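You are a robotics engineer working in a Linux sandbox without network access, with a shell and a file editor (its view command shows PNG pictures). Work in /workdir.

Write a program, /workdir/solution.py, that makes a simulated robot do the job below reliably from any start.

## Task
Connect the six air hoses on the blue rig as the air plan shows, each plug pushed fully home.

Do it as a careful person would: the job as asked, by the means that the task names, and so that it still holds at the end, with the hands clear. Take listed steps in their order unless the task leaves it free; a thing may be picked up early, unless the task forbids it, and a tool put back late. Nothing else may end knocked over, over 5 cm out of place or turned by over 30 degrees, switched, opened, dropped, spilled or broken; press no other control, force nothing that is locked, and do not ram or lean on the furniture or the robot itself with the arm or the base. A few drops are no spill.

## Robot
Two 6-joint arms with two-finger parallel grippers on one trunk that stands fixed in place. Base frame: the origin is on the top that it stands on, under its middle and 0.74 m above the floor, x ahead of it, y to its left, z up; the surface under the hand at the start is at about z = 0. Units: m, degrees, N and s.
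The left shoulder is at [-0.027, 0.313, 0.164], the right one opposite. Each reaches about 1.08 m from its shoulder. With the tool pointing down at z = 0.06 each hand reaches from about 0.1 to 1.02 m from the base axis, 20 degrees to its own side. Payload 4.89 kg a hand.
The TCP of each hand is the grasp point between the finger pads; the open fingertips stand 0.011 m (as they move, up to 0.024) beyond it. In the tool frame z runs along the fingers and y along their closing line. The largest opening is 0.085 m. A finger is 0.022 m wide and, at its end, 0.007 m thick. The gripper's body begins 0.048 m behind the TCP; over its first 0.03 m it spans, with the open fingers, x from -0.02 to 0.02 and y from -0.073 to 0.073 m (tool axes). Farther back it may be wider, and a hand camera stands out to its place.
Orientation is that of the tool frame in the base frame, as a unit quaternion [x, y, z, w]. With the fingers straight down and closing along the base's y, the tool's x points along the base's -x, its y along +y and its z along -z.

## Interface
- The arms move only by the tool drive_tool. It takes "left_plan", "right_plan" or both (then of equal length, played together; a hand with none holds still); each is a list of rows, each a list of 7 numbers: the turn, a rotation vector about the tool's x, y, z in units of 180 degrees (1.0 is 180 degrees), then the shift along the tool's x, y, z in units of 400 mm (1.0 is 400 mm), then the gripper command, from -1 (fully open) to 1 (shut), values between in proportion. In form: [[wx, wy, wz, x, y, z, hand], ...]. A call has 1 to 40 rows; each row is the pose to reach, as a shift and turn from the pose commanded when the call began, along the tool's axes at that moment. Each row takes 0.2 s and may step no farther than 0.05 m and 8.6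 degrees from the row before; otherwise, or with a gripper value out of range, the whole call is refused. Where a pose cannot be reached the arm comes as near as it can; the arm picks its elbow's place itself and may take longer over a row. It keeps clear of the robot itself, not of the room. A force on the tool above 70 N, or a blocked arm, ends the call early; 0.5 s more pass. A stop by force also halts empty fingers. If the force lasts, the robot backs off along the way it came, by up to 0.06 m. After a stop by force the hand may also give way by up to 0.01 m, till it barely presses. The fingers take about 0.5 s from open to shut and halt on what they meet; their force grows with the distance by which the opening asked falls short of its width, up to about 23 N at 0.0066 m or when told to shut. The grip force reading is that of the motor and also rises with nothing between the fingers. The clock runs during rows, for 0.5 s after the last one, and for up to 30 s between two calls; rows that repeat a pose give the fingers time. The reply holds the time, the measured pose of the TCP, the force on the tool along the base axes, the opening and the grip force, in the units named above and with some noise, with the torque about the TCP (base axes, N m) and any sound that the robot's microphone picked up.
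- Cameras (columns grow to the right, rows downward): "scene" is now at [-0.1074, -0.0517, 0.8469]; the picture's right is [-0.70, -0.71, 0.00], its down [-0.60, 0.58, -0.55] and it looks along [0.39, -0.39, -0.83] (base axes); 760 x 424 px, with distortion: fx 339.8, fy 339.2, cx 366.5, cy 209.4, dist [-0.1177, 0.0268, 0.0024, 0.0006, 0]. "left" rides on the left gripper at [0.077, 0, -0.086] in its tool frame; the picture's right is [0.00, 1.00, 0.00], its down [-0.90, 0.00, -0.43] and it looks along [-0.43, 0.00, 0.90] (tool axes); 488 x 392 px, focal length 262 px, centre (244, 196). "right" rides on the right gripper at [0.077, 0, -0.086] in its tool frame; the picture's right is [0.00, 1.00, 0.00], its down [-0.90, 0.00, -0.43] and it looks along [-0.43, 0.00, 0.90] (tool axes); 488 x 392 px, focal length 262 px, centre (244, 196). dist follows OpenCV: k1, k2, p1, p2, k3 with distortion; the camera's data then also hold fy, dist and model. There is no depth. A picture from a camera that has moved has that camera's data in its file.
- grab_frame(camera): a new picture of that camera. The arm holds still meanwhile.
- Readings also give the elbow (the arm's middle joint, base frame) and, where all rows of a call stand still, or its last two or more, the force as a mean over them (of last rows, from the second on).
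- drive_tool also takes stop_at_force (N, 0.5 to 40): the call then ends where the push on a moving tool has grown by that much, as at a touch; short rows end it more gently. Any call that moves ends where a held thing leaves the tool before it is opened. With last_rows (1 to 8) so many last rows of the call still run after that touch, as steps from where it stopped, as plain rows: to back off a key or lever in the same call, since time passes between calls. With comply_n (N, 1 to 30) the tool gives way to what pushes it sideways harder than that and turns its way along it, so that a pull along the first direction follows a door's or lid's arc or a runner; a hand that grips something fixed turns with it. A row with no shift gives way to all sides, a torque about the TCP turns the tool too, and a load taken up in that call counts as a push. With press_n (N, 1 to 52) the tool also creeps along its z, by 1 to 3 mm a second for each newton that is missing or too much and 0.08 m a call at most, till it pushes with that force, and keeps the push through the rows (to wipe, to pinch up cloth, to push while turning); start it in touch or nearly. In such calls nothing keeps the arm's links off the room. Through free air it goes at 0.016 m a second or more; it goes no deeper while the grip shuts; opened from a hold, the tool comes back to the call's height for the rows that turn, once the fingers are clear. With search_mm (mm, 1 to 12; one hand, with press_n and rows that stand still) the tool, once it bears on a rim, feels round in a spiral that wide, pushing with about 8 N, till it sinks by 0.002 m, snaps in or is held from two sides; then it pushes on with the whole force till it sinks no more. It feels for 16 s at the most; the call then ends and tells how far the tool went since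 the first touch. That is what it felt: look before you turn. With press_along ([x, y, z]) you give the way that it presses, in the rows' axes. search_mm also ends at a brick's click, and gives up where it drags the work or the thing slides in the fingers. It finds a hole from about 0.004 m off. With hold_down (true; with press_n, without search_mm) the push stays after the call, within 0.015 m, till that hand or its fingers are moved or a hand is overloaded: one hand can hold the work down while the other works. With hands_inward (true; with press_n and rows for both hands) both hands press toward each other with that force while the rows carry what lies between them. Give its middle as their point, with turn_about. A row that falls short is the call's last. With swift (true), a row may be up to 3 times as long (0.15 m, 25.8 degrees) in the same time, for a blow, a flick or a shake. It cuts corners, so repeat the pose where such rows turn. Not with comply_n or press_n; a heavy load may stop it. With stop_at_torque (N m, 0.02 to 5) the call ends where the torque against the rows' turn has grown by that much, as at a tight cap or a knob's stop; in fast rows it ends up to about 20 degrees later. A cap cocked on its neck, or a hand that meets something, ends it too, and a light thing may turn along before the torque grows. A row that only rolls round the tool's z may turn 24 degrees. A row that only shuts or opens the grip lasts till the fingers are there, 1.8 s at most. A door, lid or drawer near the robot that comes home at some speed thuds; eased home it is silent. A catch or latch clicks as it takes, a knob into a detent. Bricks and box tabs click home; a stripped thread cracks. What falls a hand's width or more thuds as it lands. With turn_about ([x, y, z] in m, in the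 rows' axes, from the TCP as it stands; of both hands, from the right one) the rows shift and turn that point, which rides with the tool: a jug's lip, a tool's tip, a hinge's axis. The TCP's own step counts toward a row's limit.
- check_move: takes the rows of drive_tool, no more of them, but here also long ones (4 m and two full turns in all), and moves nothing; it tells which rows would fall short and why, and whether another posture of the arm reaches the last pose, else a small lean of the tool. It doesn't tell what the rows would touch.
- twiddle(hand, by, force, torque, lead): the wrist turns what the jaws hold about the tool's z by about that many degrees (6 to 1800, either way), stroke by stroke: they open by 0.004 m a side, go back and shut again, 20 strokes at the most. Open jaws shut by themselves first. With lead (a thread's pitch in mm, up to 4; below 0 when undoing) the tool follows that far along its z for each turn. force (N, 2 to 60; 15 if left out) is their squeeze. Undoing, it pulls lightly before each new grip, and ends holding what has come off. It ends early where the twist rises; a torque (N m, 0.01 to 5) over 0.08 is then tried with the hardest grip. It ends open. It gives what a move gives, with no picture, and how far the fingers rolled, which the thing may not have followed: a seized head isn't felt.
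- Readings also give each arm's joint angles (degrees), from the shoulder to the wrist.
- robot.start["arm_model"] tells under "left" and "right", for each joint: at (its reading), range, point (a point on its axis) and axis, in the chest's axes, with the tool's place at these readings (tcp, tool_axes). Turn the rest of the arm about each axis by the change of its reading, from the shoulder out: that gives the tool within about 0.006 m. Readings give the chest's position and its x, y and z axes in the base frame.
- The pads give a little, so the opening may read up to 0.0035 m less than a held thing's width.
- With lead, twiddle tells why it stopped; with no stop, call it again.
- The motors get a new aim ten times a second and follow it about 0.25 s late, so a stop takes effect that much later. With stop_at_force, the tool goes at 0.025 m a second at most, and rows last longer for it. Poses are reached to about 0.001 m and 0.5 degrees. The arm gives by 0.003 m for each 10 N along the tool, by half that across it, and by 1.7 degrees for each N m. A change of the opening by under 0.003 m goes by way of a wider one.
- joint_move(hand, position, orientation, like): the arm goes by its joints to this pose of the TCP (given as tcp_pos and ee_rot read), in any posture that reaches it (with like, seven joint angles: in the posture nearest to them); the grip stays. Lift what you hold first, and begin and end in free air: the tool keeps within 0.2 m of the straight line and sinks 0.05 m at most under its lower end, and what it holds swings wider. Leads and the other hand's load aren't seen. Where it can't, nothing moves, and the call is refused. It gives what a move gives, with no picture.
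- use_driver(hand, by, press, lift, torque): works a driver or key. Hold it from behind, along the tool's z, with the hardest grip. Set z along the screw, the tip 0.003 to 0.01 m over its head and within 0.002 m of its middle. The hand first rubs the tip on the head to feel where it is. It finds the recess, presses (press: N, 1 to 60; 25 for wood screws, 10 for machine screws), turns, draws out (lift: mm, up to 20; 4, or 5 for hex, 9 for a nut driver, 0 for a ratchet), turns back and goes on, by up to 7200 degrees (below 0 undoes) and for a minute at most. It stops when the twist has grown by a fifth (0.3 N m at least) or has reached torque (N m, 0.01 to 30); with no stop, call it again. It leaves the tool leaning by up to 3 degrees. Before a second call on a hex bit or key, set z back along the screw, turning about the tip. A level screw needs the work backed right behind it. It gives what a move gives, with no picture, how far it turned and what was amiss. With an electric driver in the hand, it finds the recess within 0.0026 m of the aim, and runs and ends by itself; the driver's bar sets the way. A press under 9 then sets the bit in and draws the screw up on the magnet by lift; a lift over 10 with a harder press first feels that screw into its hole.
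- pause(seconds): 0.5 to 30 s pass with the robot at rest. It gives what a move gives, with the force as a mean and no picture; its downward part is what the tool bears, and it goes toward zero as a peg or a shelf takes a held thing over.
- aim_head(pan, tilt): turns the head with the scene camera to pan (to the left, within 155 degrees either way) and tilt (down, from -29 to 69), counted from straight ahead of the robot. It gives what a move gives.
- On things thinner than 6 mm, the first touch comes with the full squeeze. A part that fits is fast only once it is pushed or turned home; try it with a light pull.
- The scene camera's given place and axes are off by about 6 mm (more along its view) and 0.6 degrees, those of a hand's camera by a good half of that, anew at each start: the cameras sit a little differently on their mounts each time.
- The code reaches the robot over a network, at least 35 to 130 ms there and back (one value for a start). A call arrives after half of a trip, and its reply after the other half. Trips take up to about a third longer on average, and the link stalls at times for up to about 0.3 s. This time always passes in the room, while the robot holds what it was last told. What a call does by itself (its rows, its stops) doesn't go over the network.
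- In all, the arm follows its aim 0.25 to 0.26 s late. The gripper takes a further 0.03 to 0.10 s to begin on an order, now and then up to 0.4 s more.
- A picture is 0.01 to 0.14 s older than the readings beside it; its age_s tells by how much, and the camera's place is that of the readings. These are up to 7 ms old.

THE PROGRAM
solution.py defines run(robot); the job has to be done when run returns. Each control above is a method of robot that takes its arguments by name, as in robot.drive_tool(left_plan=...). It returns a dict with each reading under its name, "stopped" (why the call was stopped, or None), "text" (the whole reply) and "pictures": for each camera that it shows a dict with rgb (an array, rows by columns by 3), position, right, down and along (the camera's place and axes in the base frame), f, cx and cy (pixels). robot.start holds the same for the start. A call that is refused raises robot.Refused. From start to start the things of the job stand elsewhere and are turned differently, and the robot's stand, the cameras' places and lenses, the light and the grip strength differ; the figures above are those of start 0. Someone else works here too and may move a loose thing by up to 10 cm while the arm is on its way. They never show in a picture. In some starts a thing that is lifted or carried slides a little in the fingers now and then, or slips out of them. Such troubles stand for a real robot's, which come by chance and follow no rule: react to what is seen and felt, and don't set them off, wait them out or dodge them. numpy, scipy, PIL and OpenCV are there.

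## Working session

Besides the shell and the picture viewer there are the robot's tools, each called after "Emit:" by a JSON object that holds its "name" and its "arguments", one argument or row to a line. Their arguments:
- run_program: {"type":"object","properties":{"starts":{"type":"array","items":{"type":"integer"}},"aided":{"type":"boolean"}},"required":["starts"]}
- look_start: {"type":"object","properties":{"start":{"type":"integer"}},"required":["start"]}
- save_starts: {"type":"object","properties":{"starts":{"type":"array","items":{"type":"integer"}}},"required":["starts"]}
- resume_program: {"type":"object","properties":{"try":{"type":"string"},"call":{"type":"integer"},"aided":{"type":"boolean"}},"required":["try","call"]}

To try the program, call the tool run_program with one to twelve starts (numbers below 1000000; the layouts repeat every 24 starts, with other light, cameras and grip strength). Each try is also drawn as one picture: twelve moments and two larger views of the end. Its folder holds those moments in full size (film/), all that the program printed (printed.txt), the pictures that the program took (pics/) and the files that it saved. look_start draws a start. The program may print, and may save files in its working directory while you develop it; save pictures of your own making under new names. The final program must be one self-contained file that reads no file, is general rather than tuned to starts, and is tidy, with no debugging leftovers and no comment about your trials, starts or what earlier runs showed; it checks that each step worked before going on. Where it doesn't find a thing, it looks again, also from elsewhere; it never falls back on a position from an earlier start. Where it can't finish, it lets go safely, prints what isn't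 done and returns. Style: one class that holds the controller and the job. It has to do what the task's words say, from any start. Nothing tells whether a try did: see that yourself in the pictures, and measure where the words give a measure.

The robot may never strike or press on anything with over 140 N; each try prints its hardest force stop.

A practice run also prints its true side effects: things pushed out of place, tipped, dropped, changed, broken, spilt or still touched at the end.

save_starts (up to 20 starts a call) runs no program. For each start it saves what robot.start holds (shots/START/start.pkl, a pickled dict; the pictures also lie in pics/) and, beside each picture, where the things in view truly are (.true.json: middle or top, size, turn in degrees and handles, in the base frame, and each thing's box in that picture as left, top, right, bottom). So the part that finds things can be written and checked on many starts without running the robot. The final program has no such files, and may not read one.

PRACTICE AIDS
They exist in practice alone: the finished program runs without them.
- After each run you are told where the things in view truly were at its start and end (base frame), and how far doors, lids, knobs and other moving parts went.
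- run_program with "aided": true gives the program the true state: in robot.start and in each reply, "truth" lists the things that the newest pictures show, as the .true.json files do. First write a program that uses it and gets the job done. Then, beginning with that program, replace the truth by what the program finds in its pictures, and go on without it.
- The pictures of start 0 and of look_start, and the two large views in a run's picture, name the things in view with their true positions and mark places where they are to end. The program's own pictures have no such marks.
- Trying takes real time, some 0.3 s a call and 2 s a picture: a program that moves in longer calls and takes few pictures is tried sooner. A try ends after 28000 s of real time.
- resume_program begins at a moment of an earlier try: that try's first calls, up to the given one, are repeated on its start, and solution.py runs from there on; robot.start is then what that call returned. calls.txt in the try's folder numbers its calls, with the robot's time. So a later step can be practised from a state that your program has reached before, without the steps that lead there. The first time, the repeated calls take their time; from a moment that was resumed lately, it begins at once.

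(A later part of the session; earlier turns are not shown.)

```bash
cd /workdir && sed -n 290,560p src/e_job.py; cat dev/hook.py dev/r1.py
```

```text
                hold.ready = False

    def give_up(self, hand):
        """Lets a plug go where it will."""
        colour, place = self.held[hand].plug.colour, self.aim[hand][0] * LEVEL
        self.let_go(hand)
        self.loose.pop(colour, None)
        if self.held:
            self.note_held()
        elif not self.home(colour):
            self.hoses.pop(colour, None)
            self.fallen[colour] = place

    def haul(self, steps, speed=0.6):
        """Moves the hands that hold a hose through these steps."""
        whole = self.follow(steps, speed)
        self.check_holds()
        if self.state["stopped"]:
            hand = max(steps, key=lambda hand: np.linalg.norm(self.state[hand + "_contact_force"]))
            if not self.withdraw(hand):
                self.give_up(hand)
                raise Failed("the %s hand was caught and has let go" % hand)
            self.check_holds()
        self.note_held()
        if not whole:
            raise Failed("the hose was held up on the way")

    def carry(self, entries):
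        """Takes the hose to the first of these goals that can be reached, and returns that entry."""
        entry, steps, twist = self.plan_carry(entries)
        self.haul(steps)
        self.twist = twist
        return entry

    def lift(self, hold):
        steps = self.lifting(hold, self.joints(hold.hand))
        if steps is not None and len(steps) > 1:
            self.haul({hold.hand: steps}, 0.4)

    def snapped(self):
        return "snap" in str(self.state.get("heard"))

    def find_hole(self, hand, over, axes):
        """Taps round a port with the plug, which may have pivoted in the fingers, till its tip sinks in.

        The hand is at over when the tip should touch the port's mouth. Returns whether the hole was found.
        """
        spots = np.stack(np.meshgrid(np.arange(-24, 25), np.arange(-8, 9)), -1).reshape(-1, 2) * 0.0005
        prior = (((spots - (-0.001, 0)) / (0.003, 0.001)) ** 2).sum(-1)
        cost, touches, rot = prior, np.zeros((0, 3)), self.aim[hand][1]
        for _ in range(14):
            spot, hover = over + axes[:, :2] @ spots[cost.argmin()], np.append(touches[:, 2], 0).min() - 0.003
            rows = np.vstack([self.aim[hand][0] * LEVEL + (over[2] - hover) * UP]
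                             + [spot - depth * UP for depth in np.r_[hover, np.arange(hover, 0.0085, 0.001)]])
            self.drive({hand: (rows, np.tile(rot, (len(rows), 1, 1)))}, stop_at_force=3)
            self.check_holds()
            touches = np.vstack([touches, (self.aim[hand][0] - over) @ axes])
            if touches[-1, 2] > 0.005:
                return True
            if touches[-1, 2] < -0.012:
                break
            misfit = touches[:, 2] - np.interp(distances(spots, touches[:, :2]), *MOUTH)
            level = np.median(misfit, -1, keepdims=True)
            cost = prior + (level[:, 0] / 0.0013) ** 2 + 4 * np.log1p(((misfit - level) / 0.0008) ** 2).sum(-1)
        return False

    def press(self, hand, height):
        """Pushes a plug down the rest of this height. Says whether it snapped in."""
        self.line(hand, self.aim[hand][0] - (max(height, 0) + 0.007) * UP, step=0.002, stop_at_force=22)
        return self.snapped()

    def push_home(self, hold, port):
        """Feels the held plug into its port and presses it till it snaps in. Says whether it did."""
        hand, home = hold.hand, self.port(port, hold.hand)
        axes = frame(-UP, self.aim[hand][1] @ hold.axes[0])
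        seated, rot = home + axes @ hold.at, axes @ hold.axes
        arrived = self.line(hand, seated + (STEM[1] + 0.006) * UP, rot, step=0.01, hold=2, stop_at_force=8)
        self.check_holds()
        if arrived and self.find_hole(hand, seated + STEM[1] * UP, axes):
            # The hole sets a pivoted plug straight again.
            aside = axes @ ((self.aim[hand][0] - seated) @ axes * (0.15, 0.7, 0))
            self.line(hand, seated + aside + 0.016 * UP, step=0.002, hold=0, stop_at_force=15)
            if self.snapped() or self.press(hand, self.aim[hand][0][2] - seated[2]):
                return True
            self.check_holds()
            height = self.aim[hand][0][2] - seated[2]
            if 0.002 < height < 0.019:
                # Something may be under the fingertips, so they take the sleeve higher up.
                self.line(hand, gap=0.02, hold=1)
                self.line(hand, self.aim[hand][0] + 0.008 * UP, step=0.004)
                self.line(hand, gap=0.0, hold=1)
                hold.at = hold.at - 0.008 * UP
                if self.holds(hold) and self.press(hand, height):
                    return True
        self.line(hand, self.aim[hand][0] * LEVEL + (seated[2] + DESCENT[0]) * UP, step=0.005, stop_at_force=14)
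        self.check_holds()
        return False

    def set_down(self):
        """Lowers whatever the hands hold as far as they can go, and lets it go."""
        for hand, hold in list(self.held.items()):
            del self.held[hand]
            for _ in range(2):
                if not self.shift(hand, -0.35 * UP, stop_at_force=4):
                    break
            self.held[hand] = hold
            self.give_up(hand)

    # ------------------------------------------------------------------ the job

    def pick_up(self, colour):
        """Takes a hose from the table, or its free end from wherever that has come to rest."""
        hand, views = (self.sight_loose if self.home(colour) else self.sight_lying)(colour)
        if colour != self.next_hose():
            return
        option = self.choose_pick([hand], colour, views)
        if option is None:
            raise Failed("no way to take the %s hose" % colour)
        self.take(option, views)
        self.fitter, self.twist = option.fitter, 0.0
        self.lying.pop(colour, None)

    def pass_on(self, hold):
        """One hand offers a plug and the other takes it."""
        colour, taker = hold.plug.colour, OTHER[hold.hand]
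        self.twist *= len(self.home(colour))
        self.carry(self.meetings(hold))
        views = self.sight_offer(hold)
        options = self.catches(taker, self.loose[colour], self.joints(hold.hand), self.twist)
        if not options:
            raise Failed("no way to take the offered %s plug" % colour)
        self.take(options[0], views)
        if self.home(colour) or np.linalg.norm(self.aim[taker][0] - self.aim[hold.hand][0]) < 0.45 * hold.plug.tail:
            self.let_go(hold.hand)
        self.note_held()

    def fit(self, hold):
        """Pushes a plug home, while the other hand holds the other end if that isn't home yet."""
        hand, colour, hold.ready = hold.hand, hold.plug.colour, False
        starts = [(self.held[name], self.joints(name)) for name in (hand, OTHER[hand]) if name in self.held]
        port = self.carry(self.fittings(starts, self.twist, 100))[2]
        if not self.push_home(hold, port):
            self.blocked.append((port, self.aim[hand][1] @ hold.axes[0]))
            raise Failed("the %s plug did not go in" % colour)
        self.seated[port] = colour
        del self.held[hand]
        if self.held:
            self.note_held()
        else:
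            self.loose.pop(colour)
            self.hoses[colour] = hose_curve(self.port(port), -UP, self.port(twin_port(port)), -UP)
        self.let_go(hand)
        self.plans.clear()
        if not self.held:
            self.inspect()

    def release(self, hold):
        """Lets one end of a hose go, if that can be done from where it would hang from the other hand anyway."""
        try:
            self.carry(self.partings(hold))
        finally:
            if len(self.held) == 2:
                self.give_up(hold.hand)

    def work_on(self, colour):
        """Does the next step with a hose."""
        holds = sorted(self.held.values(), key=lambda hold: (hold.ready, hold.hand != self.fitter))
        if not holds:
            return self.pick_up(colour)
        hold = holds[0]
        if len(holds) == 1:
            self.lift(hold)
            self.use(hold.hand, 0.0)
        if hold.ready and hold.hand == self.fitter and len(holds) == len(self.free_ports(colour)):
            self.fit(hold)
        elif len(holds) == 1:
            self.pass_on(hold)
        else:
            self.release(hold)

    def next_hose(self):
        """The hose to work on: one that is begun, else the next in the plan, unless another lies over its ports."""
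        def rank(colour):
            return self.failures[colour] // 5 - 2 * len(self.home(colour))

        for hold in self.held.values():
            return hold.plug.colour
        waiting = [colour for colour in PLAN if not self.connected(colour) and self.failures[colour] < 20]
        if not waiting:
            return None
        first = min(waiting, key=rank)
        span = np.linspace(*[self.port(name)[:2] for name in PLAN[first]], 12)
        across = [colour for colour in waiting if colour in self.lying
                  and (distances(self.lying[colour].outline[:, :2], span).min(-1) < 0.025).sum() > 2]
        return min(across + [first], key=rank)

    def prepare(self):
        self.find_rig()
        self.choose_parking()
        views = []
        for hand in HANDS[::-1]:
            self.use(hand, FULL_GAP)
            views += self.calibrate(hand)
        if not self.rig_fit:
            raise Failed("the ports were not found")
        self.find_card(views)
        self.find_hoses()

    def connect_all(self):
        for _ in range(200):
            colour = self.next_hose()
            if colour is None:
                return
            try:
                self.work_on(colour)
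            except (Failed, self.robot.Refused) as trouble:
                print("%s; trying again" % trouble)
                self.failures[colour] += 1
                self.plans.clear()
                if self.failures[colour] % 5 == 0:
                    self.set_down()

    def inspect(self):
        """Looks the rig over: notes how its hoses stand, and takes a plug that is not home as not connected."""
        hand, rises = self.working, np.arange(0.001, 0.032, 0.002)
        targets = np.array([self.port(name) + rise * UP for name in PORTS for rise in (0, 0.14)])
        views = self.views_round(hand, targets, (0.36, 0.42), (30, 45, 65), 4)
        if not views:
            return
        empty = [name for view in views for name in self.spot_ports(view, 0.003)]
        for name, colour in list(self.seated.items()):
            shoulders = self.port(name, hand) + rises[:, None] * UP
            scores = self.plug_scores(colour, views, shoulders, 0 * shoulders - UP)
            if scores[:2].max() < (0.25 if name in empty else scores.max() - 0.3):
                print("the %s plug is not home in port %s" % (colour, name))
                del self.seated[name]
                self.loose.pop(colour, None)
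                self.hoses.pop(colour, None)
                if self.home(colour):
                    self.note_loose(plug_at(colour, shoulders[scores.argmax()], -UP))
        for colour in filter(self.connected, PLAN):
            line = self.trace(*[plug_at(colour, self.port(name, hand), -UP) for name in PLAN[colour]], views)
            if self.hose_evidence(colour, views, line, unit(np.gradient(line, axis=0))).mean() > 0.25:
                self.hoses[colour] = line[np.linspace(0, len(line) - 1, 31).round().astype(int)]

    def run(self):
        try:
            self.prepare()
            self.connect_all()
        except (Failed, self.robot.Refused) as trouble:
            print("giving up: %s" % trouble)
        self.set_down()
        for hand in self.parking:
            self.park(hand)
        left = [colour for colour in PLAN if not self.connected(colour)]
        print("not connected: " + ", ".join(left) if left else "all six hoses are connected")


def run(robot):
    HoseJob(robot).run()


# ---- development only
import builtins as _b, time as _time, pickle as _pickle
_LOG = open('log.txt', 'w')
def log(*a): _b.print(*a, file=_LOG, flush=True)
np.set_printoptions(precision=4, suppress=True, linewidth=200)
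class Spy:
    last = None
    def __init__(s, robot):
        s.r, s.start, s.Refused, s.n, s.truth, s.t0 = robot, robot.start, robot.Refused, 0, robot.start.get('truth'), _time.time()
    def __getattr__(s, name):
        f = getattr(s.r, name)
        def call(**k):
            t = _time.time(); r = f(**k); s.n += 1
            if name == 'grab_frame':
                s.truth = r.get('truth'); h = k['camera']
                if h + '_tcp_pos' in r and s.last and np.linalg.norm(np.subtract(r[h + '_tcp_pos'], s.last[h + '_tcp_pos'])) > 0.0007: log('   LAG', np.subtract(r[h + '_tcp_pos'], s.last[h + '_tcp_pos']))
            elif name == 'drive_tool':
                h = 'left' if 'left_plan' in k else 'right'; s.last = r
                odd = [x[:60] for x in (r['stopped'], r.get('heard'), *[q for q in r if 'out of reach' in q]) if x]
                F = r.get(h + '_mean force', r[h + '_contact_force'])
                if (odd or np.linalg.norm(F) > 3 or VERBOSE) and k.get('stop_at_force') not in (3, 22):
                    log('   #%d %s rows %d t %.0f F %s gap %s %s %s' % (s.n, h, len(k[h + '_plan']), r['time'], F, r[h + '_finger_gap'], {a: b for a, b in k.items() if a[-5:] != '_plan' and a != 'press_along'} or '', odd or ''))
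            return r
        return call
VERBOSE = False
_drive = HoseJob.drive
def drive(s, poses, **o):
    ok = _drive(s, poses, **o); hand = next(iter(poses)); points, rots = poses[hand]
    if s.state['stopped'] and ('blocked' in s.state['stopped'] or 'passed' in s.state['stopped']):
        q = inverse(hand, *s.pose(hand)); log('BLOCK', s.state['stopped'][:200], '| q', np.degrees(q).round(1), 'tcp', s.pose(hand)[0], 'aim', points[-1], 'margins', s.margins(hand, q)[:11].round(3), 'other', np.degrees(s.joints(HANDS[hand == 'left'])).round(0))
    short = [k for k in s.state if 'out of reach' in k]
    if short:
        log('SHORT', [l for l in s.state['text'].split('\n') if 'reach' in l])
        for h in poses: q = inverse(h, *s.pose(h)); log('  ', h, np.degrees(q).round(), s.margins(h, q)[:11].round(3))
    return ok
HoseJob.drive = drive

def _wrap(name, fmt):
    f = getattr(HoseJob, name)
    def g(s, *a, **k):
        t = _time.process_time()
        try: r = f(s, *a, **k)
        except Failed as e:
            log(' !', name, 'failed:', e); raise
        log(' ', name, '#%d' % s.robot.n, fmt(s, r, *a), '(%.0f s)' % (_time.process_time() - t)); return r
    setattr(HoseJob, name, g)
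def show(o):
    return '%s %s lean%.0f f%+.0f c%.2f%s from%.0f' % (o.hand[0], o.part, np.degrees(np.arcsin(o.axes[2, 2])), np.sign(o.axes[2, 0]), o.cost, '' if o.ready else ' UNREADY', np.degrees(np.arctan2(-(o.frame @ o.axes)[1, 2], -(o.frame @ o.axes)[0, 2])) % 360)
def where(s):
    t = []
    for h, hold in s.held.items():
        p, ax = s.held_pose(hold, s.joints(h)); t.append('%s %s %s' % (h[0], p.round(3), ax[:, 2].round(2)))
    return ' '.join(t)
def tru(s, c):
    return [(np.array(t.get('middle', t.get('top'))), t.get('turn')) for t in (s.robot.truth or []) if t['name'] == c + ' hose plug']
def plugs_text(ps): return ' | '.join('%s %s %.2f' % (p.shoulder, p.along.round(2), p.score) for p in ps)
_wrap('find_plugs', lambda s, r, c, *a: '%s: %s' % (c, plugs_text(r)))
_wrap('choose_pick', lambda s, r, h, c, v: '%s %s' % (c, r and show(r) + ' fitter ' + r.fitter))
_wrap('carry', lambda s, r, e: 'c%.2f (%d of %d) %s %s twist %.0f' % (r[0], [x is r for x in e].index(True), len(e), r[2:] or '', where(s), np.degrees(s.twist)))
_wrap('take', lambda s, r, o, v: '%s gap %s' % (show(o), s.state[o.hand + '_finger_gap']))
_wrap('push_home', lambda s, r, o, p: '%s %s' % (p, r))
_offer = HoseJob.sight_offer
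def sight_offer(s, hold):
    e = s.loose[hold.plug.colour]; r = _offer(s, hold); p = s.loose[hold.plug.colour]
    log('  offer', 'inward z %.2f' % (s.held_pose(hold, s.joints(hold.hand))[1] @ hold.inward)[2], 'error', (p.shoulder - e.shoulder).round(3), 'angle %.0f' % np.degrees(np.arccos(min(p.along @ e.along, 1))), len(r)); return r
HoseJob.sight_offer = sight_offer
_wrap('calibrate', lambda s, r, h: '%s %d %s' % (h, len(r), s.rig_fit.get(h)))
_look = HoseJob.look
VIEWS = []
def look(s, c):
    v = _look(s, c); v.truth = s.robot.truth; v.n = s.robot.n; VIEWS.append(slim(v)); return v
HoseJob.look = look
def dump(j):
    vs = VIEWS
    _pickle.dump(dict(views=vs, rig=j.rig, fit=j.rig_fit, mount=j.mount, white=j.white), open('data.pkl', 'wb'))
def dangle(s, hand, colour, port, tag):
    s.look(hand); home = s.port(port, hand)
    log('   ', tag, 'tcp', s.pose(hand)[0] - home, [(np.array(t['centre']) - home).round(3).tolist() + [t['yaw'], t['tilt']] for t in s.robot.truth or [] if t['name'] == colour + ' hose plug'],
        [(np.array(t['corners']) - home).round(3).tolist() for t in s.robot.truth or [] if t['name'] == colour + ' air hose'])

def true_plugs(s, colour, ref=0):
    return [(np.array(t['centre']) - ref).round(3).tolist() + [t['yaw'], t['tilt']] for t in s.robot.truth or [] if t['name'] == colour + ' hose plug']
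_wrap('sight_plug', lambda s, r, h, c, *a: '%s truth %s' % (r and [v.n for v in r], true_plugs(s, c)))
_wrap('sight_lying', lambda s, r, c: 'under %s truth %s' % (s.lying[c].under, true_plugs(s, c)))
_inspect = HoseJob.inspect
def inspect(s):
    log('== inspect #%d' % s.robot.n); save_state(s); n = len(VIEWS); seated = dict(s.seated); _inspect(s)
    log('CHECK', [k for k in seated if k not in s.seated], 'views', [v.n for v in VIEWS[n:]], [hose_error(s, c) for c in PLAN if s.connected(c)])
HoseJob.inspect = inspect
_find_hole = HoseJob.find_hole
def find_hole(s, hand, over, axes):
    T = []; d = s.drive
    def spy(*a, **k):
        r = d(*a, **k); T.append(((s.aim[hand][0] - over) @ axes * 1000).round(1).tolist()); return r
    s.drive = spy
    try: ok = _find_hole(s, hand, over, axes)
    finally: del s.drive
    hold = s.held[hand]; port = min(PLAN[hold.plug.colour], key=lambda n: np.linalg.norm(s.port(n)[:2] - (over - axes @ hold.at)[:2]))
    tw = unit((s.port(twin_port(port)) - s.port(port)) * LEVEL); i = axes @ hold.inward
    log('PECK', port, show(hold), ok, T, 'alpha %.0f/%.1f' % (np.degrees(np.arctan2(cross(tw, i)[2], tw @ i)), np.linalg.norm(i)))
    if not ok: nosnap(s, hand)
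    return ok
HoseJob.find_hole = find_hole
def nosnap(s, hand):
    hold = s.held[hand]; p, rot = s.pose(hand); ax = rot @ hold.axes.T; sh = p - ax @ hold.at
    port = min(PLAN[hold.plug.colour], key=lambda n: np.linalg.norm(s.port(n) - sh)); home = s.port(port, hand)
    log('NOSNAP', port, show(hold), 'model shoulder', sh - home, 'F', s.state[hand + '_contact_force'], 'T', s.state[hand + '_wrist_torque'], s.state['stopped'])
    st = s.state; v = s.look(hand); s.state = st; log('    pic', v.n, 'true', true_plugs(s, hold.plug.colour, home))
_press = HoseJob.press
def press(s, hand, height):
    F = s.state[hand + '_contact_force']; p = s.aim[hand][0]; ok = _press(s, hand, height)
    log('PRESS h %.1f F0 %s -> went %.1f F %s' % (height * 1000, F, (p[2] - s.aim[hand][0][2]) * 1000, s.state[hand + '_contact_force']), ok, bool(s.state['stopped']))
    if not ok: nosnap(s, hand)
    return ok
HoseJob.press = press
_wrap('give_way', lambda s, r, h: '%s side %s tool %s' % (h, r.round(2), (r @ s.aim[h][1]).round(2)))
_wrap('search_held', lambda s, r, h: r)
_wrap('give_up', lambda s, r, h: h)
_wrap('set_down', lambda s, r: '')
def hose_error(s, c):
    for v in VIEWS[::-1][:4]:
        for t in v.truth or []:
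            if t['name'] == c + ' air hose' and 'corners' in t:
                P = np.array(t['corners']); fine = make_interp_spline(np.arange(31), s.hoses[c], 1)(np.linspace(0, 30, 200))
                nom = hose_curve(s.port(PLAN[c][0]), -UP, s.port(PLAN[c][1]), -UP)
                return '%s %.3f/%.3f' % (c, distances(P, fine).min(-1).max(), distances(P, nom).min(-1).max())
def print(*a): log('PRINT', *a); _b.print(*a)
_work = HoseJob.work_on
def work_on(s, c):
    log('==', c, '#%d t %.0f' % (s.robot.n, s.state['time'])); save_state(s)
    try: _work(s, c)
    except Failed as e:
        log(' !! ', e); s.dev_fails = getattr(s, 'dev_fails', 0) + 1
        if s.dev_fails >= MAX_FAILS: raise KeyboardInterrupt
        raise
HoseJob.work_on = work_on
MAX_FAILS = 9
def slim(v): return SimpleNamespace(**{**vars(v), 'maps': {}, 'range': None, 'to_robot': (v.to_robot[::4, ::4] * 127).astype(np.uint8), 'clear': (v.clear * 255).astype(np.uint8)})
def save_state(s):
    d = {k: v for k, v in vars(s).items() if k not in ('robot', 'state', 'overview', 'plans')}
    d['overview'] = [v.n for v in s.overview]
    d['state'] = {k: v for k, v in s.state.items() if k != 'pictures'}
    _pickle.dump(d, open('state%04d.pkl' % s.robot.n, 'wb'))


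def restore(j, run, start, n):
    f = '/workdir/runs/%03d_start%d/' % (run, start)
    d = _pickle.load(open(f + 'state%04d.pkl' % n, 'rb')); d.pop('state'); d.pop('dev_fails', 0); vars(j).update(d); j.robot.n = n
    want = j.overview; V = {}
    for v in _pickle.load(open(f + 'data.pkl', 'rb'))['views']:
        if v.n <= n: VIEWS.append(SimpleNamespace(**vars(v)))
        if v.n in want:
            j.place(v, j.mount[v.camera]); v.clear = v.clear.astype(np.float32) / 255; h, w = v.clear.shape
            px = np.stack(np.meshgrid(np.arange(1.5, w, 4), np.arange(1.5, h, 4)), -1)
            v.range = cv2.resize(j.sight_range(v.pos, rays(v, px)).astype(np.float32), (w, h)); V[v.n] = v
    j.overview = [V[i] for i in j.overview]
def find_resume(robot):
    import glob
    t = robot.start['time']; best = None
    for f in glob.glob('/workdir/runs/*/state*.pkl'):
        if int(f.split('/')[3][:3]) in RESUME_RUNS:
            st = _pickle.load(open(f, 'rb'))['state']
            e = abs(st['time'] - t) + 100 * np.abs(np.r_[st['left_tcp_pos'], st['right_tcp_pos']] - np.r_[robot.start['left_tcp_pos'], robot.start['right_tcp_pos']]).sum()
            if best is None or e < best[0]: best = (e, f)
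    a = best[1].split('/'); log('resume', best)
    return int(a[3][:3]), int(a[3].split('start')[1]), int(a[4][5:9])
def run(robot):
    import traceback
    robot = Spy(robot); j = HoseJob(robot)
    try:
        j.run()
    except (Exception, KeyboardInterrupt): log(traceback.format_exc())
    finally: dump(j)
    log('done %.0f s' % (_time.time() - robot.t0), j.seated)
```

```bash
cd /workdir && nproc && free -g | head -2 && ls runs | tail -12 && for s in 2 4 1 9; do tail -1 runs/039_start$s/log.txt | cut -c1-100; wc -l < runs/039_start$s/calls.txt; ls runs/039_start$s/pics | grep -c png; tail -1 runs/039_start$s/calls.txt | cut -c1-150; done; grep -h PECK runs/039_start*/log.txt | grep False | cut -c1-420
```

```text
2
               total        used        free      shared  buff/cache   available
Mem:               3           0           3           0           0           3
038_start12
038_start3
038_start8
039_start1
039_start2
039_start4
039_start9
040_start0
040_start12
040_start3
040_start8
040_start9
done 2234 s {'BLOW': 'orange', '5': 'orange', 'GATE SHUT': 'yellow', '4': 'yellow', '6': 'red', 'GAT
609
131
609 2644.3 s drive_tool
done 1733 s {'BLOW': 'orange', '5': 'orange', 'GATE SHUT': 'yellow', '4': 'yellow', '6': 'red', 'GAT
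557
172
557 2184.3 s grab_frame
done 2568 s {'BLOW': 'orange', '5': 'orange', 'GATE SHUT': 'yellow', '4': 'yellow', '6': 'red', 'GAT
687
164
687 2875.3 s drive_tool
done 870 s {'5': 'orange', 'BLOW': 'orange'}
415
53
415 1376.1 s drive_tool
PECK GATE SHUT r sleeve lean30 f-1 c0.13 UNREADY from350 False [[-1.3, 0.1, 0.9], [1.8, -0.0, -0.4], [-3.4, -0.1, 1.2], [-2.7, -0.7, 2.3], [-2.3, -2.0, 0.6], [-2.7, 0.6, 2.1], [-3.2, 1.9, 0.7], [-5.2, -0.5, 0.2], [-1.1, 0.4, 0.5], [4.7, -0.5, -0.3], [-8.5, 0.3, -0.0], [-1.0, 2.6, -0.3], [0.6, -2.1, -0.2], [-4.7, -1.3, 1.6]] alpha 16/1.0
PECK GATE OPEN r sleeve lean40 f-1 c0.80 UNREADY from246 False [[0.0, 0.2, -0.2], [-3.1, 0.3, -1.7], [2.2, 0.8, -0.4], [1.3, -1.0, 1.0], [0.0, -1.9, -1.5], [3.3, -1.4, -0.4], [-7.1, -0.9, -1.2], [4.0, 0.4, -0.8], [1.3, 2.4, -1.1], [4.9, -0.9, -1.0], [-1.1, 1.7, -0.9], [-5.8, 1.7, -1.1], [1.6, -1.5, 0.0], [-3.4, -1.8, -1.2]] alpha -11/1.0
PECK 2 l sleeve lean40 f+1 c0.75 UNREADY from75 False [[-1.4, -0.5, -0.0], [1.1, -0.5, -1.4], [-3.1, 0.4, -0.4], [-1.4, 0.8, -0.0], [-5.5, 0.3, -0.8], [3.9, -0.2, -1.8], [-2.0, -1.2, -0.3], [-4.4, -1.6, -0.5], [-0.3, 2.5, -1.9], [-2.2, 0.6, 0.4], [-3.9, 2.9, -0.8], [-7.7, -0.7, -0.5], [6.0, 0.4, -2.6], [0.7, -2.3, -0.7]] alpha -3/1.0
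PECK KNOCK r sleeve lean55 f+1 c0.76 UNREADY from244 False [[-1.4, 0.1, -0.4], [2.4, -0.5, -0.6], [-5.0, 1.2, 0.5], [-3.8, -1.1, 1.9], [-4.9, -1.5, 0.6], [-4.1, -0.3, 2.9], [-4.1, 1.3, 0.7], [-4.9, -0.3, 1.7], [-6.3, 0.0, 0.5], [-2.9, -0.3, 1.7], [-2.0, -1.6, 0.3], [6.1, -0.2, -0.4], [1.2, 3.1, -0.5], [-4.4, -1.6, 1.0]] alpha -9/1.0
```

```bash
cd /workdir && cat dev/x4.py && cat dev/m1.py | head -70 && cat dev/d.py
```

```text
class Done(BaseException): pass
def hooked(s):
    for v in VIEWS:
        for t in v.truth or []:
            if t['name'].endswith('air hose'):
                P = np.array(t['corners'])[2:] - s.rig
                if ((P[:, 0] > 0.12) & (np.abs(P[:, 1]) < 0.34) & (P[:, 2] > 0.011)).any(): return t['name'].split()[0], P.mean(0) + s.rig
def hold_card(s, hand, side):
    card = s.card; up = card.axes @ CARD_SLOPE; out = side * card.axes[:, 1]; best = []
    for w, a, f in product((0.07, 0.1, 0.13, 0.17, 0.21), (0, 15, 30, 45, 60), (1, -1)):
        z = -out * np.cos(np.radians(a)) - up * np.sin(np.radians(a)); rot = frame(z, f * up)
        p = card.place + out * (CARD_SIDE - 0.008) + up * w
        q = inverse(hand, p - np.array([[0], [0.04], [0.08]]) * z, rot[None]); m = s.margins(hand, q, 0.04, other=s.parking[OTHER[hand]])
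        m[:2, 6] = 1
        if m.min() > 0.003: best.append((w + 0.001 * a - min(m.min(), 0.03), w, a, f, p, rot, q))
    best.sort(key=lambda b: b[0]); log('card grips', [b[1:4] for b in best[:6]])
    _, w, a, f, p, rot, q = best[0]
    s.use(hand, 0.04); s.go(hand, q[2], 0.02); log('pic', s.look(hand).n)
    s.line(hand, p, step=0.005, stop_at_force=5); log('pic', s.look(hand).n)
    s.line(hand, gap=0.0, hold=2); log('card gap', s.state[hand + '_finger_gap'], s.state[hand + '_contact_force'])
def card_test(s):
    s.prepare(); colour, c = hooked(s); side = np.sign(c[1] - s.rig[1]); hand = 'left' if side > 0 else 'right'; o = OTHER[hand]
    s.find_card(s.overview)
    h, views = s.sight_lying(colour)
    hose = s.lying[colour]; hose.plugs = sorted(hose.plugs, key=lambda p: -side * p.shoulder[1])[:1]
    s.park(h)
    hold_card(s, o, -side); s.use = lambda hand, gap: s.gap.__setitem__(hand, gap)
    opts = sorted(s.grasps(hand, hose.plugs[0], 'sleeve', s.strewn(hose.plugs[0]), s.joints(o)), key=lambda g: g.cost + 2 * (1 + (g.frame @ g.axes)[2, 2]))
    s.take(opts[0], views); del s.held[hand]
    corner = s.card.place + side * (CARD_SIDE - 0.02) * s.card.axes[:, 1]
    def tr(tag):
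        st = s.state; v = s.look(hand); s.state = st
        log('X', tag, 'pic', v.n, 'tcp', (s.aim[hand][0] - corner).round(3), 'F', st.get(hand + '_mean force', st[hand + '_contact_force']), 'Fo', st[o + '_contact_force'], st[hand + '_finger_gap'], st[o + '_finger_gap'], bool(st['stopped']),
            [(np.array(t['corners']) - corner).round(3).tolist() for t in v.truth or [] if t['name'] == colour + ' air hose'])
    tr('start'); s.line(hand, s.aim[hand][0] + 0.03 * UP, step=0.005, stop_at_force=8)
    p, rot = s.aim[hand]; r = np.linalg.norm((p - corner)[:2]); a0 = np.degrees(np.arctan2(side * (p - corner)[1], -(p - corner)[0]))
    far = 40 if side < 0 and s.rig[1] < -0.5 else 55
    for a in np.linspace(a0, far, 4)[1:]:
        d = heading(180 - side * a); turn = frame(UP, heading(-side * (a - a0)))
        s.line(hand, corner + r * d + p[2] * UP, turn @ rot, step=0.01, stop_at_force=8, hold=3)
    tr('swung')
    for k in range(16):
        ok = s.shift(hand, 0.012 * d + 0.003 * UP, stop_at_force=20, hold=3); tr('out%d' % k)
        F = np.linalg.norm(s.state[hand + '_contact_force'])
        if F > 30 or s.state[hand + '_finger_gap'] < 0.002: break
    s.line(hand, gap=0.03, hold=2); s.shift(hand, 0.1 * UP)
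    s.gap[hand] = FULL_GAP; v = s.look_at(hand, np.array([corner, corner + 0.1 * d]), (0.25, 0.3), (45, 60, 75)); log('end pic', v and v.n)
    s.line(o, gap=0.04, hold=2); s.line(o, s.aim[o][0] - 0.08 * s.aim[o][1][:, 2], step=0.01)
def scan(s):
    s.find_rig(); s.choose_parking()
    for h in HANDS: s.park(h)
    out = []
    def check(hand, path, tag):
        p0, r0 = s.aim[hand]; P, Rr = forward(hand, path)
        rows = np.column_stack([Rotation.from_matrix(r0.T @ Rr).as_rotvec() / np.pi, (P - p0) @ r0 / 0.4, np.full(len(P), 0.4)])
        try: t = s.robot.r.check_move(**{hand + '_plan': rows.tolist()})['text']
        except s.robot.Refused as e: t = 'REFUSED ' + str(e)
        out.append((hand, tag, path, t, s.joints(OTHER[hand])))
        if len(out) < 4: log(t[:600])
    hand = 'left'; q0 = s.joints(hand)
    for roll in range(-165, 166, 15):
        for bend in (20, 90, 170):
            for a, b in ((120, 165), (60, 15)):
                qa = np.r_[q0[:3], np.radians([bend, a, roll])]; qb = qa.copy(); qb[4] = np.radians(b)
                check(hand, np.vstack([np.linspace(q0, qa, 17)[1:], np.linspace(qa, qb, 25)[1:]]), 'swing')
    rng = np.random.default_rng(1); n = 0
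    while n < 500:
        hand = HANDS[n % 2]; q = rng.uniform(JOINT_LOW, JOINT_HIGH); q[0] = rng.uniform(-0.5, 2.4); q[1] = rng.uniform(-1.1, 0.9)
        path = np.linspace(s.joints(hand), q, 41)[1:]; m = s.margins(hand, path)
        if m[:, [0, 2, 3, 7, 8]].min() > 0 and m[:, [2, 3, 7, 8]].min() < 0.04: check(hand, path, 'random'); n += 1
    _pickle.dump(out, open('scan.pkl', 'wb'))
def run(robot):
    import traceback
    robot = Spy(robot); j = HoseJob(robot)
    try:
        j.find_rig()
        if abs(j.rig[1] + 0.06) < 0.02: scan(j)
        else: card_test(j)
    except BaseException: log(traceback.format_exc())
    finally: dump(j)
    log('done %.0f s' % (_time.time() - robot.t0), j.seated)
exec(open('dev/d.py').read())
import traceback
class Mock:
    class Refused(Exception): pass
    def __init__(s,j): s.j=j; s.t=0
    def drive_tool(s,**k):
        j=s.j; st=dict(j.state); st.update(text='',stopped=None,heard=None)
        for h in HANDS:
            if h+'_plan' in k:
                rows=np.array(k[h+'_plan']); p,r=j.aim[h]
                d=np.linalg.norm(np.diff(np.vstack([np.zeros(3),rows[:,3:6]*0.4]),axis=0),axis=1)
                R_=Rotation.from_rotvec(np.vstack([np.zeros(3),rows[:,:3]*np.pi])); a=np.degrees((R_[:-1].inv()*R_[1:]).magnitude())
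                assert d.max()<=0.05 and a.max()<=8.6,(d.max(),a.max())
                dt=0.5+np.maximum(0.2,d/0.025*('stop_at_force' in k)).sum()
                st[h+'_tcp_pos']=p+r@rows[-1,3:6]*0.4; st[h+'_ee_rot']=Rotation.from_matrix(r@R_[-1].as_matrix()).as_quat()
                st[h+'_finger_gap']=j.gap[h] if j.gap[h]>0 else WIDTHS[j.want[h]]
        if k.get('stop_at_force')==22: st['heard']='snap'; h=[x[:-5] for x in k if x.endswith('_plan')][0]; st[h+'_tcp_pos']=st[h+'_tcp_pos']+0.007*UP
        s.t+=dt; st['time']=s.t
        return st
def show(o): return '%s %s lean%.0f f%+.0f c%.2f%s' % (o.hand[0], o.part, np.degrees(np.arcsin(o.axes[2, 2])), np.sign(o.axes[2, 0]), o.cost, '' if o.ready else ' UNREADY')
class Dry(HoseJob):
    def look(s,c): return SimpleNamespace(pos=s.aim[c][0]+s.aim[c][1]@CAMERA_AT)
    def clutter(s,o,v): return 0
    def find_hose(s,*a): return True
    def note_crossings(s,*a): pass
    def inspect(s): pass
    def pinned(s,p,v): return True
    def find_plugs(s,colour,views,*a):
        g=s.loose[colour]
        if s.home(colour): return [plug_at(colour,g.shoulder,g.along)]
        d=heading(s.rng.uniform(0,360)); return [plug_at(colour,g.shoulder+0.015*d,unit(g.along+0.1*heading(s.rng.uniform(0,360))))]
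    def sight_again(s,o,v): return o.plug.shoulder,o.plug.along
    def take(s,o,v): s.want[o.hand]=o.part; HoseJob.take(s,o,v); s.txt+=' [%s]'%show(o)
    def push_home(s,hold,port):
        tw=unit((s.port(twin_port(port))-s.port(port))*LEVEL); i=s.held_pose(hold,s.joints(hold.hand))[1]@hold.inward
        s.txt+=' a%.0f'%np.degrees(np.arctan2(cross(tw,i)[2],tw@i)); return HoseJob.push_home(s,hold,port)
    def sight_offer(s,hold):
        if not s.home(hold.plug.colour): s.txt+=' iz%.1f'%(s.held_pose(hold,s.joints(hold.hand))[1]@hold.inward)[2]
        return HoseJob.sight_offer(s,hold)
    def carry(s,e):
        r=HoseJob.carry(s,e); s.txt+=' c%.2f(%d/%d)%s tw%.0f'%(r[0],[x is r for x in e].index(True),len(e),r[2] if r[2:] else '',np.degrees(s.twist)); return r
L=pickle.load(open('tmp/lying.pkl','rb'))
def dry(st):
    r=R(); r.start=pickle.load(open(f'shots/{st%24}/start.pkl','rb')); j=Dry(r); j.robot=Mock(j); j.want={}; vars(j).update(L[st]); j.lying=dict(j.lying)
    for h in j.lying.values(): h.plugs=[plug_at(p.colour,p.shoulder,p.along,p.score,inward=side_toward(p.along,h.line.mean(0)-p.shoulder,0.015)) for p in h.plugs]
    j.choose_parking(); j.working='right'
    for h in HANDS: j.aim[h]=forward(h,j.parking[h])
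    print('== start',st,j.rig.round(2)); fails=0
    while j.next_hose() and fails<4:
        c=j.next_hose(); j.txt=''; t0=j.robot.t; c0=time.process_time()
        while not j.connected(c) and fails<4 and j.next_hose()==c:
            try: j.work_on(c)
            except Failed as e:
                j.txt+=' !!%s'%e; fails+=2; j.failures[c]+=1; tb=traceback.extract_tb(e.__traceback__); j.txt+=str([f.name for f in tb][2:])
                pickle.dump({k:v for k,v in vars(j).items() if k not in ('robot','plans')},open('tmp/dry%d.pkl'%st,'wb'))
        print('%-6s t%.0f cpu%.0f'%(c,j.robot.t-t0,time.process_time()-c0),j.txt,flush=True)
    return j
if __name__=='__main__':
    for st in map(int,sys.argv[1:]): dry(st)
import os; os.environ["OPENBLAS_NUM_THREADS"]="1"
import pickle,sys,time,os,glob
os.chdir('/workdir/tmp'); exec(''.join(open(f).read() for f in sorted(glob.glob('/workdir/src/*.py')))); os.chdir('/workdir')
np.set_printoptions(precision=4, suppress=True, linewidth=200)
class R: pass
def job(s):
    r=R(); r.start=pickle.load(open(f'shots/{s%24}/start.pkl','rb')); return HoseJob(r)
def fixv(j,v):
    v.clear=v.clear.astype(np.float32)/255; h,w=v.clear.shape; v.maps={}
    v.to_robot=cv2.resize(v.to_robot.astype(np.float32)/127,(w,h),interpolation=cv2.INTER_NEAREST) if hasattr(v,'to_robot') else v.clear*2
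    px=np.stack(np.meshgrid(np.arange(1.5,w,4),np.arange(1.5,h,4)),-1)
    v.range=cv2.resize(j.sight_range(v.pos,rays(v,px)).astype(np.float32),(w,h))
def data(s):
    f=sorted(glob.glob(f'runs/01[4-6]_start{s}/data.pkl'))[-1]; d=pickle.load(open(f,'rb')); j=job(s)
    j.rig,j.rig_fit,j.mount=d['rig'],d['fit'],d['mount']; j.card=card_at(j.rig+(0.135,0,0),0.0,0.12)
    for v in d['views']: fixv(j,v)
    j.choose_parking()
    for h in HANDS: j.balance(h,[v for v in d['views'] if v.camera==h]); j.aim[h]=forward(h,j.parking[h])
    return j,d['views']
STARTS=[0,2,6,7,8,12,13,14,21]
_D={}
def load(run,s,n=None):
    """job with the state saved at call n (or the last before it), and the views by call number"""
    f=f'runs/{run:03d}_start{s}'
    if f not in _D: _D[f]=pickle.load(open(f+'/data.pkl','rb'))
    d=_D[f]; j=job(s)
    st=sorted(glob.glob(f+'/state*.pkl')); st=[x for x in st if n is None or int(x[-8:-4])<=n][-1]
    vars(j).update(pickle.load(open(st,'rb')))
    if j.card is None: j.card=card_at(j.rig+(0.135,0,0),0.0,0.12)
    V={}
    for v in d['views']:
        if v.clear.dtype==np.uint8:
            j.place(v,j.mount[v.camera]); fixv(j,v)
        V[v.n]=v
    j.overview=[V[i] for i in (sum(j.overview.values(),[]) if isinstance(j.overview,dict) else j.overview) if i in V]
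    return j,V
def truth(v,name): return [t for t in v.truth or [] if t['name']==name]
def crop(v,p,r=50,z=3,marks=()):
    c=project(v,p); M=np.array([[z,0,z*(r-c[0])],[0,z,z*(r-c[1])]]); im=cv2.warpAffine(v.rgb,M,(2*r*z,2*r*z),flags=cv2.INTER_CUBIC)[...,::-1].copy()
    cl=cv2.warpAffine(v.clear,M,(2*r*z,2*r*z)); im[(cl>0.3)&(cl<0.7)]=(0,255,255)
    for m in marks:
        q=(project(v,m)@M[:,:2].T+M[:,2]).reshape(-1,2)
        for a in q: cv2.circle(im,tuple(np.round(a).astype(int).tolist()),2,(255,0,255),-1)
    cv2.putText(im,str(v.n),(5,15),0,0.5,(0,255,255),1); return im
def sheet(ims,cols,out='tmp/m.png'):
    ims=list(ims)
    while len(ims)%cols: ims.append(ims[0]*0)
    cv2.imwrite(out,np.vstack([np.hstack(ims[i:i+cols]) for i in range(0,len(ims),cols)]))
```

```bash
cd /workdir && ls runs/040_start8 runs/040_start8/pics | head -80; cat runs/040_start8/log.txt | cut -c1-330 | tail -40
```

```text
runs/040_start8:
calls.txt
data.pkl
film
film.png
log.txt
pics
printed.txt
solution.py

runs/040_start8/pics:
000_left.json
000_left.png
000_right.json
000_right.png
000_scene.json
000_scene.png
004_right.json
004_right.png
007_right.json
007_right.png
009_right.json
009_right.png
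012_right.json
012_right.png
016_left.json
016_left.png
019_left.json
019_left.png
021_left.json
021_left.png
024_left.json
024_left.png
026_left.json
026_left.png
029_left.json
029_left.png
031_left.json
031_left.png
034_left.json
034_left.png
038_right.json
038_right.png
041_right.json
041_right.png
043_right.json
043_right.png
045_right.json
045_right.png
048_right.json
048_right.png
050_right.json
050_right.png
056_left.json
056_left.png
058_left.json
058_left.png
062_left.json
062_left.png
065_left.json
065_left.png
068_right.json
068_right.png
073_right.json
073_right.png
079_right.json
079_right.png
081_right.json
081_right.png
083_right.json
083_right.png
086_right.json
086_right.png
088_right.json
088_right.png
090_right.json
090_right.png
092_right.json
092_right.png
094_right.json
  find_plugs #39 blue: [ 0.3208 -0.3249  0.007 ] [-0.99 -0.15  0.  ] 0.98 | [ 0.3172 -0.2768  0.007 ] [-0.99 -0.12 -0.  ] 0.83 (2 s)
  find_plugs #39 black: [0.0965 0.0838 0.007 ] [-0.96  0.27 -0.  ] 0.78 | [0.1078 0.1273 0.0043] [-0.97  0.22 -0.1 ] 0.72 (1 s)
  choose_pick #39 blue l sleeve lean25 f+1 c0.07 from9 fitter left (7 s)
  find_plugs #44 blue: [ 0.3218 -0.3238  0.007 ] [-0.99 -0.15  0.  ] 0.99 | [ 0.3184 -0.276   0.007 ] [-0.99 -0.12  0.  ] 0.99 (1 s)
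  sight_lying #44 under [] truth [[0.319, -0.276, 0.007, -83.0, 90], [0.322, -0.324, 0.007, -81.0, 90]] (9 s)
card grips [(0.07, 30, 1), (0.07, 15, 1), (0.07, 30, -1), (0.1, 15, 1), (0.07, 45, 1), (0.07, 45, -1)]
pic 47
pic 49
card gap 0.0029 [0.5, -0.5, -1.5]
  take #55 r sleeve lean0 f+1 c0.20 from7 gap 0.0134 (0 s)
X start pic 56 tcp [-0.128 -0.066  0.027] F [0.08, -0.01, -0.02] Fo [-1.0, -0.7, 0.0] 0.0134 0.0029 False [[[-0.117, -0.016, 0.007], [-0.113, -0.064, 0.007], [0.025, -0.038, 0.015], [0.023, -0.004, 0.012]]]
X swung pic 61 tcp [-0.082 -0.118  0.057] F [-0.18, -0.22, -0.05] Fo [0.1, 0.1, 0.4] 0.0134 0.0029 False [[[-0.117, -0.017, 0.007], [-0.07, -0.109, 0.036], [0.043, -0.037, 0.015], [0.025, -0.001, 0.011]]]
X out0 pic 63 tcp [-0.084 -0.122  0.058] F [-0.32, -0.12, -0.3] Fo [-0.4, 0.6, 0.4] 0.0134 0.0029 False [[[-0.117, -0.017, 0.007], [-0.073, -0.113, 0.037], [0.039, -0.038, 0.018], [0.025, -0.001, 0.011]]]
X out1 pic 65 tcp [-0.086 -0.125  0.059] F [-0.44, -0.09, 0.0] Fo [0.4, 0.8, 0.2] 0.0134 0.0029 False [[[-0.117, -0.016, 0.007], [-0.075, -0.117, 0.039], [0.036, -0.039, 0.02], [0.018, 0.001, 0.008]]]
X out2 pic 67 tcp [-0.088 -0.128  0.06 ] F [-0.15, -0.21, -0.3] Fo [-0.8, 0.6, -0.7] 0.0134 0.0029 False [[[-0.117, -0.016, 0.007], [-0.077, -0.12, 0.04], [0.033, -0.041, 0.023], [0.018, 0.001, 0.009]]]
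X out3 pic 69 tcp [-0.091 -0.131  0.061] F [-0.02, 0.33, -0.17] Fo [0.1, 0.0, -0.5] 0.0134 0.0029 False [[[-0.117, -0.015, 0.007], [-0.079, -0.122, 0.041], [0.029, -0.042, 0.024], [0.018, 0.001, 0.009]]]
X out4 pic 71 tcp [-0.092 -0.134  0.062] F [-0.18, 0.41, -0.25] Fo [-1.4, -0.3, -0.3] 0.0134 0.0029 False [[[-0.117, -0.015, 0.007], [-0.081, -0.126, 0.041], [0.026, -0.042, 0.025], [0.017, 0.0, 0.009]]]
X out5 pic 73 tcp [-0.095 -0.137  0.063] F [0.43, 0.37, -0.33] Fo [-0.3, -0.5, 0.4] 0.0134 0.0029 False [[[-0.118, -0.015, 0.007], [-0.083, -0.129, 0.043], [0.021, -0.043, 0.027], [0.017, 0.0, 0.009]]]
X out6 pic 75 tcp [-0.097 -0.14   0.064] F [0.53, 0.57, -0.28] Fo [-1.0, 0.4, 0.2] 0.0134 0.0029 False [[[-0.117, -0.015, 0.007], [-0.086, -0.132, 0.043], [0.021, -0.038, 0.026], [0.017, 0.0, 0.01]]]
X out7 pic 77 tcp [-0.1   -0.144  0.065] F [0.79, 0.88, -0.46] Fo [0.8, -0.7, 0.3] 0.0134 0.0029 False [[[-0.118, -0.015, 0.007], [-0.088, -0.136, 0.045], [0.012, -0.045, 0.028], [0.016, -0.001, 0.01]]]
X out8 pic 79 tcp [-0.102 -0.147  0.066] F [0.65, 1.07, -0.5] Fo [-0.4, -0.9, 0.2] 0.0134 0.0029 False [[[-0.12, -0.015, 0.007], [-0.09, -0.138, 0.046], [0.016, -0.034, 0.025], [0.014, -0.001, 0.01]]]
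X out9 pic 81 tcp [-0.105 -0.15   0.067] F [1.19, 1.23, -0.61] Fo [-0.4, -2.1, 0.5] 0.0134 0.0029 False [[[-0.122, -0.015, 0.007], [-0.093, -0.142, 0.047], [0.011, -0.035, 0.024], [0.012, -0.002, 0.01]]]
X out10 pic 83 tcp [-0.107 -0.153  0.068] F [0.99, 1.43, -0.66] Fo [-1.0, -2.5, 0.3] 0.0134 0.0029 False [[[-0.123, -0.014, 0.007], [-0.095, -0.144, 0.048], [0.007, -0.036, 0.023], [0.005, 0.001, 0.006]]]
   #84 right rows 4 t 171 F [1.74, 2.33, -1.12] gap 0.0134 {'stop_at_force': 20} 
X out11 pic 85 tcp [-0.112 -0.159  0.07 ] F [1.74, 2.33, -1.12] Fo [-1.5, -3.4, 0.1] 0.0134 0.0036 False [[[-0.132, 0.008, 0.007], [-0.1, -0.15, 0.05], [0.001, -0.032, 0.016], [-0.003, 0.001, 0.004]]]
   #86 right rows 4 t 173 F [2.89, 4.27, -1.58] gap 0.0134 {'stop_at_force': 20} 
X out12 pic 87 tcp [-0.116 -0.164  0.072] F [2.89, 4.27, -1.58] Fo [-3.4, -5.1, 0.3] 0.0134 0.0035 False [[[-0.165, -0.048, 0.007], [-0.103, -0.155, 0.051], [-0.017, -0.035, 0.019], [-0.028, -0.012, 0.008]]]
   #88 right rows 4 t 174 F [3.4, 3.5, -2.4] gap 0.0134 {'stop_at_force': 20} ['stopped in row 2 (right hand): the arm was blocked (forearm ']
BLOCK stopped in row 2 (right hand): the arm was blocked (forearm on something outside); the commanded pose is now the measured one | q [-28.5 -20.3 149.5 128.7  89.7 -65.1] tcp [ 0.3478 -0.4223  0.0718] aim [ 0.3452 -0.4272  0.0735] margins [ 0.047  0.234  0.109  0.379 -0.023  0.069  0.165  0.055  0.114  4.789  0.945] other [ -
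X out13 pic 89 tcp [-0.118 -0.166  0.072] F [3.4, 3.5, -2.4] Fo [-2.9, -4.4, -0.3] 0.0134 0.0035 True [[[-0.153, -0.105, 0.007], [-0.105, -0.156, 0.051], [-0.026, -0.033, 0.017], [-0.043, -0.015, 0.007]]]
   #90 right rows 4 t 175 F [0.9, 3.4, -1.7] gap 0.0134 {'stop_at_force': 20} ['stopped in row 2 (right hand): the arm was blocked (forearm ']
BLOCK stopped in row 2 (right hand): the arm was blocked (forearm on something outside); the commanded pose is now the measured one | q [-29.1 -20.9 149.8 128.2  89.3 -66. ] tcp [ 0.3459 -0.4222  0.0722] aim [ 0.3432 -0.4289  0.0738] margins [ 0.048  0.235  0.106  0.38  -0.023  0.066  0.166  0.054  0.115  4.793  0.945] other [ -
X out14 pic 91 tcp [-0.119 -0.166  0.072] F [0.9, 3.4, -1.7] Fo [-1.8, -2.9, 0.9] 0.0134 0.0033 True [[[-0.157, -0.107, 0.007], [-0.107, -0.157, 0.052], [-0.03, -0.033, 0.016], [-0.049, -0.015, 0.006]]]
   #92 right rows 4 t 176 F [1.6, 2.0, -1.7] gap 0.0134 {'stop_at_force': 20} ['stopped in row 2 (right hand): the arm was blocked (forearm ']
BLOCK stopped in row 2 (right hand): the arm was blocked (forearm on something outside); the commanded pose is now the measured one | q [-29.3 -21.2 149.9 128.1  89.1 -66.7] tcp [ 0.3451 -0.4224  0.0721] aim [ 0.3413 -0.4288  0.0742] margins [ 0.047  0.235  0.105  0.38  -0.023  0.065  0.167  0.053  0.115  4.795  0.945] other [ -
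X out15 pic 93 tcp [-0.12  -0.166  0.072] F [1.6, 2.0, -1.7] Fo [-1.0, -2.8, 1.0] 0.0134 0.0033 True [[[-0.16, -0.109, 0.008], [-0.108, -0.157, 0.052], [-0.034, -0.033, 0.015], [-0.053, -0.015, 0.006]]]
   #95 right rows 11 t 179 F [-0.1, -0.4, -1.0] gap 0.0298  ['stopped in row 7 (right hand): the arm was blocked (forearm ']
BLOCK stopped in row 7 (right hand): the arm was blocked (forearm on something outside); the commanded pose is now the measured one | q [-29.3 -28.6 143.7 114.5  89.1 -66.6] tcp [ 0.3443 -0.4215  0.1279] aim [ 0.3451 -0.4222  0.172 ] margins [ 0.104  0.251  0.067  0.38  -0.022  0.021  0.19   0.08   0.111  4.838  0.945] other [ -
end pic 97
done 159 s {}
```

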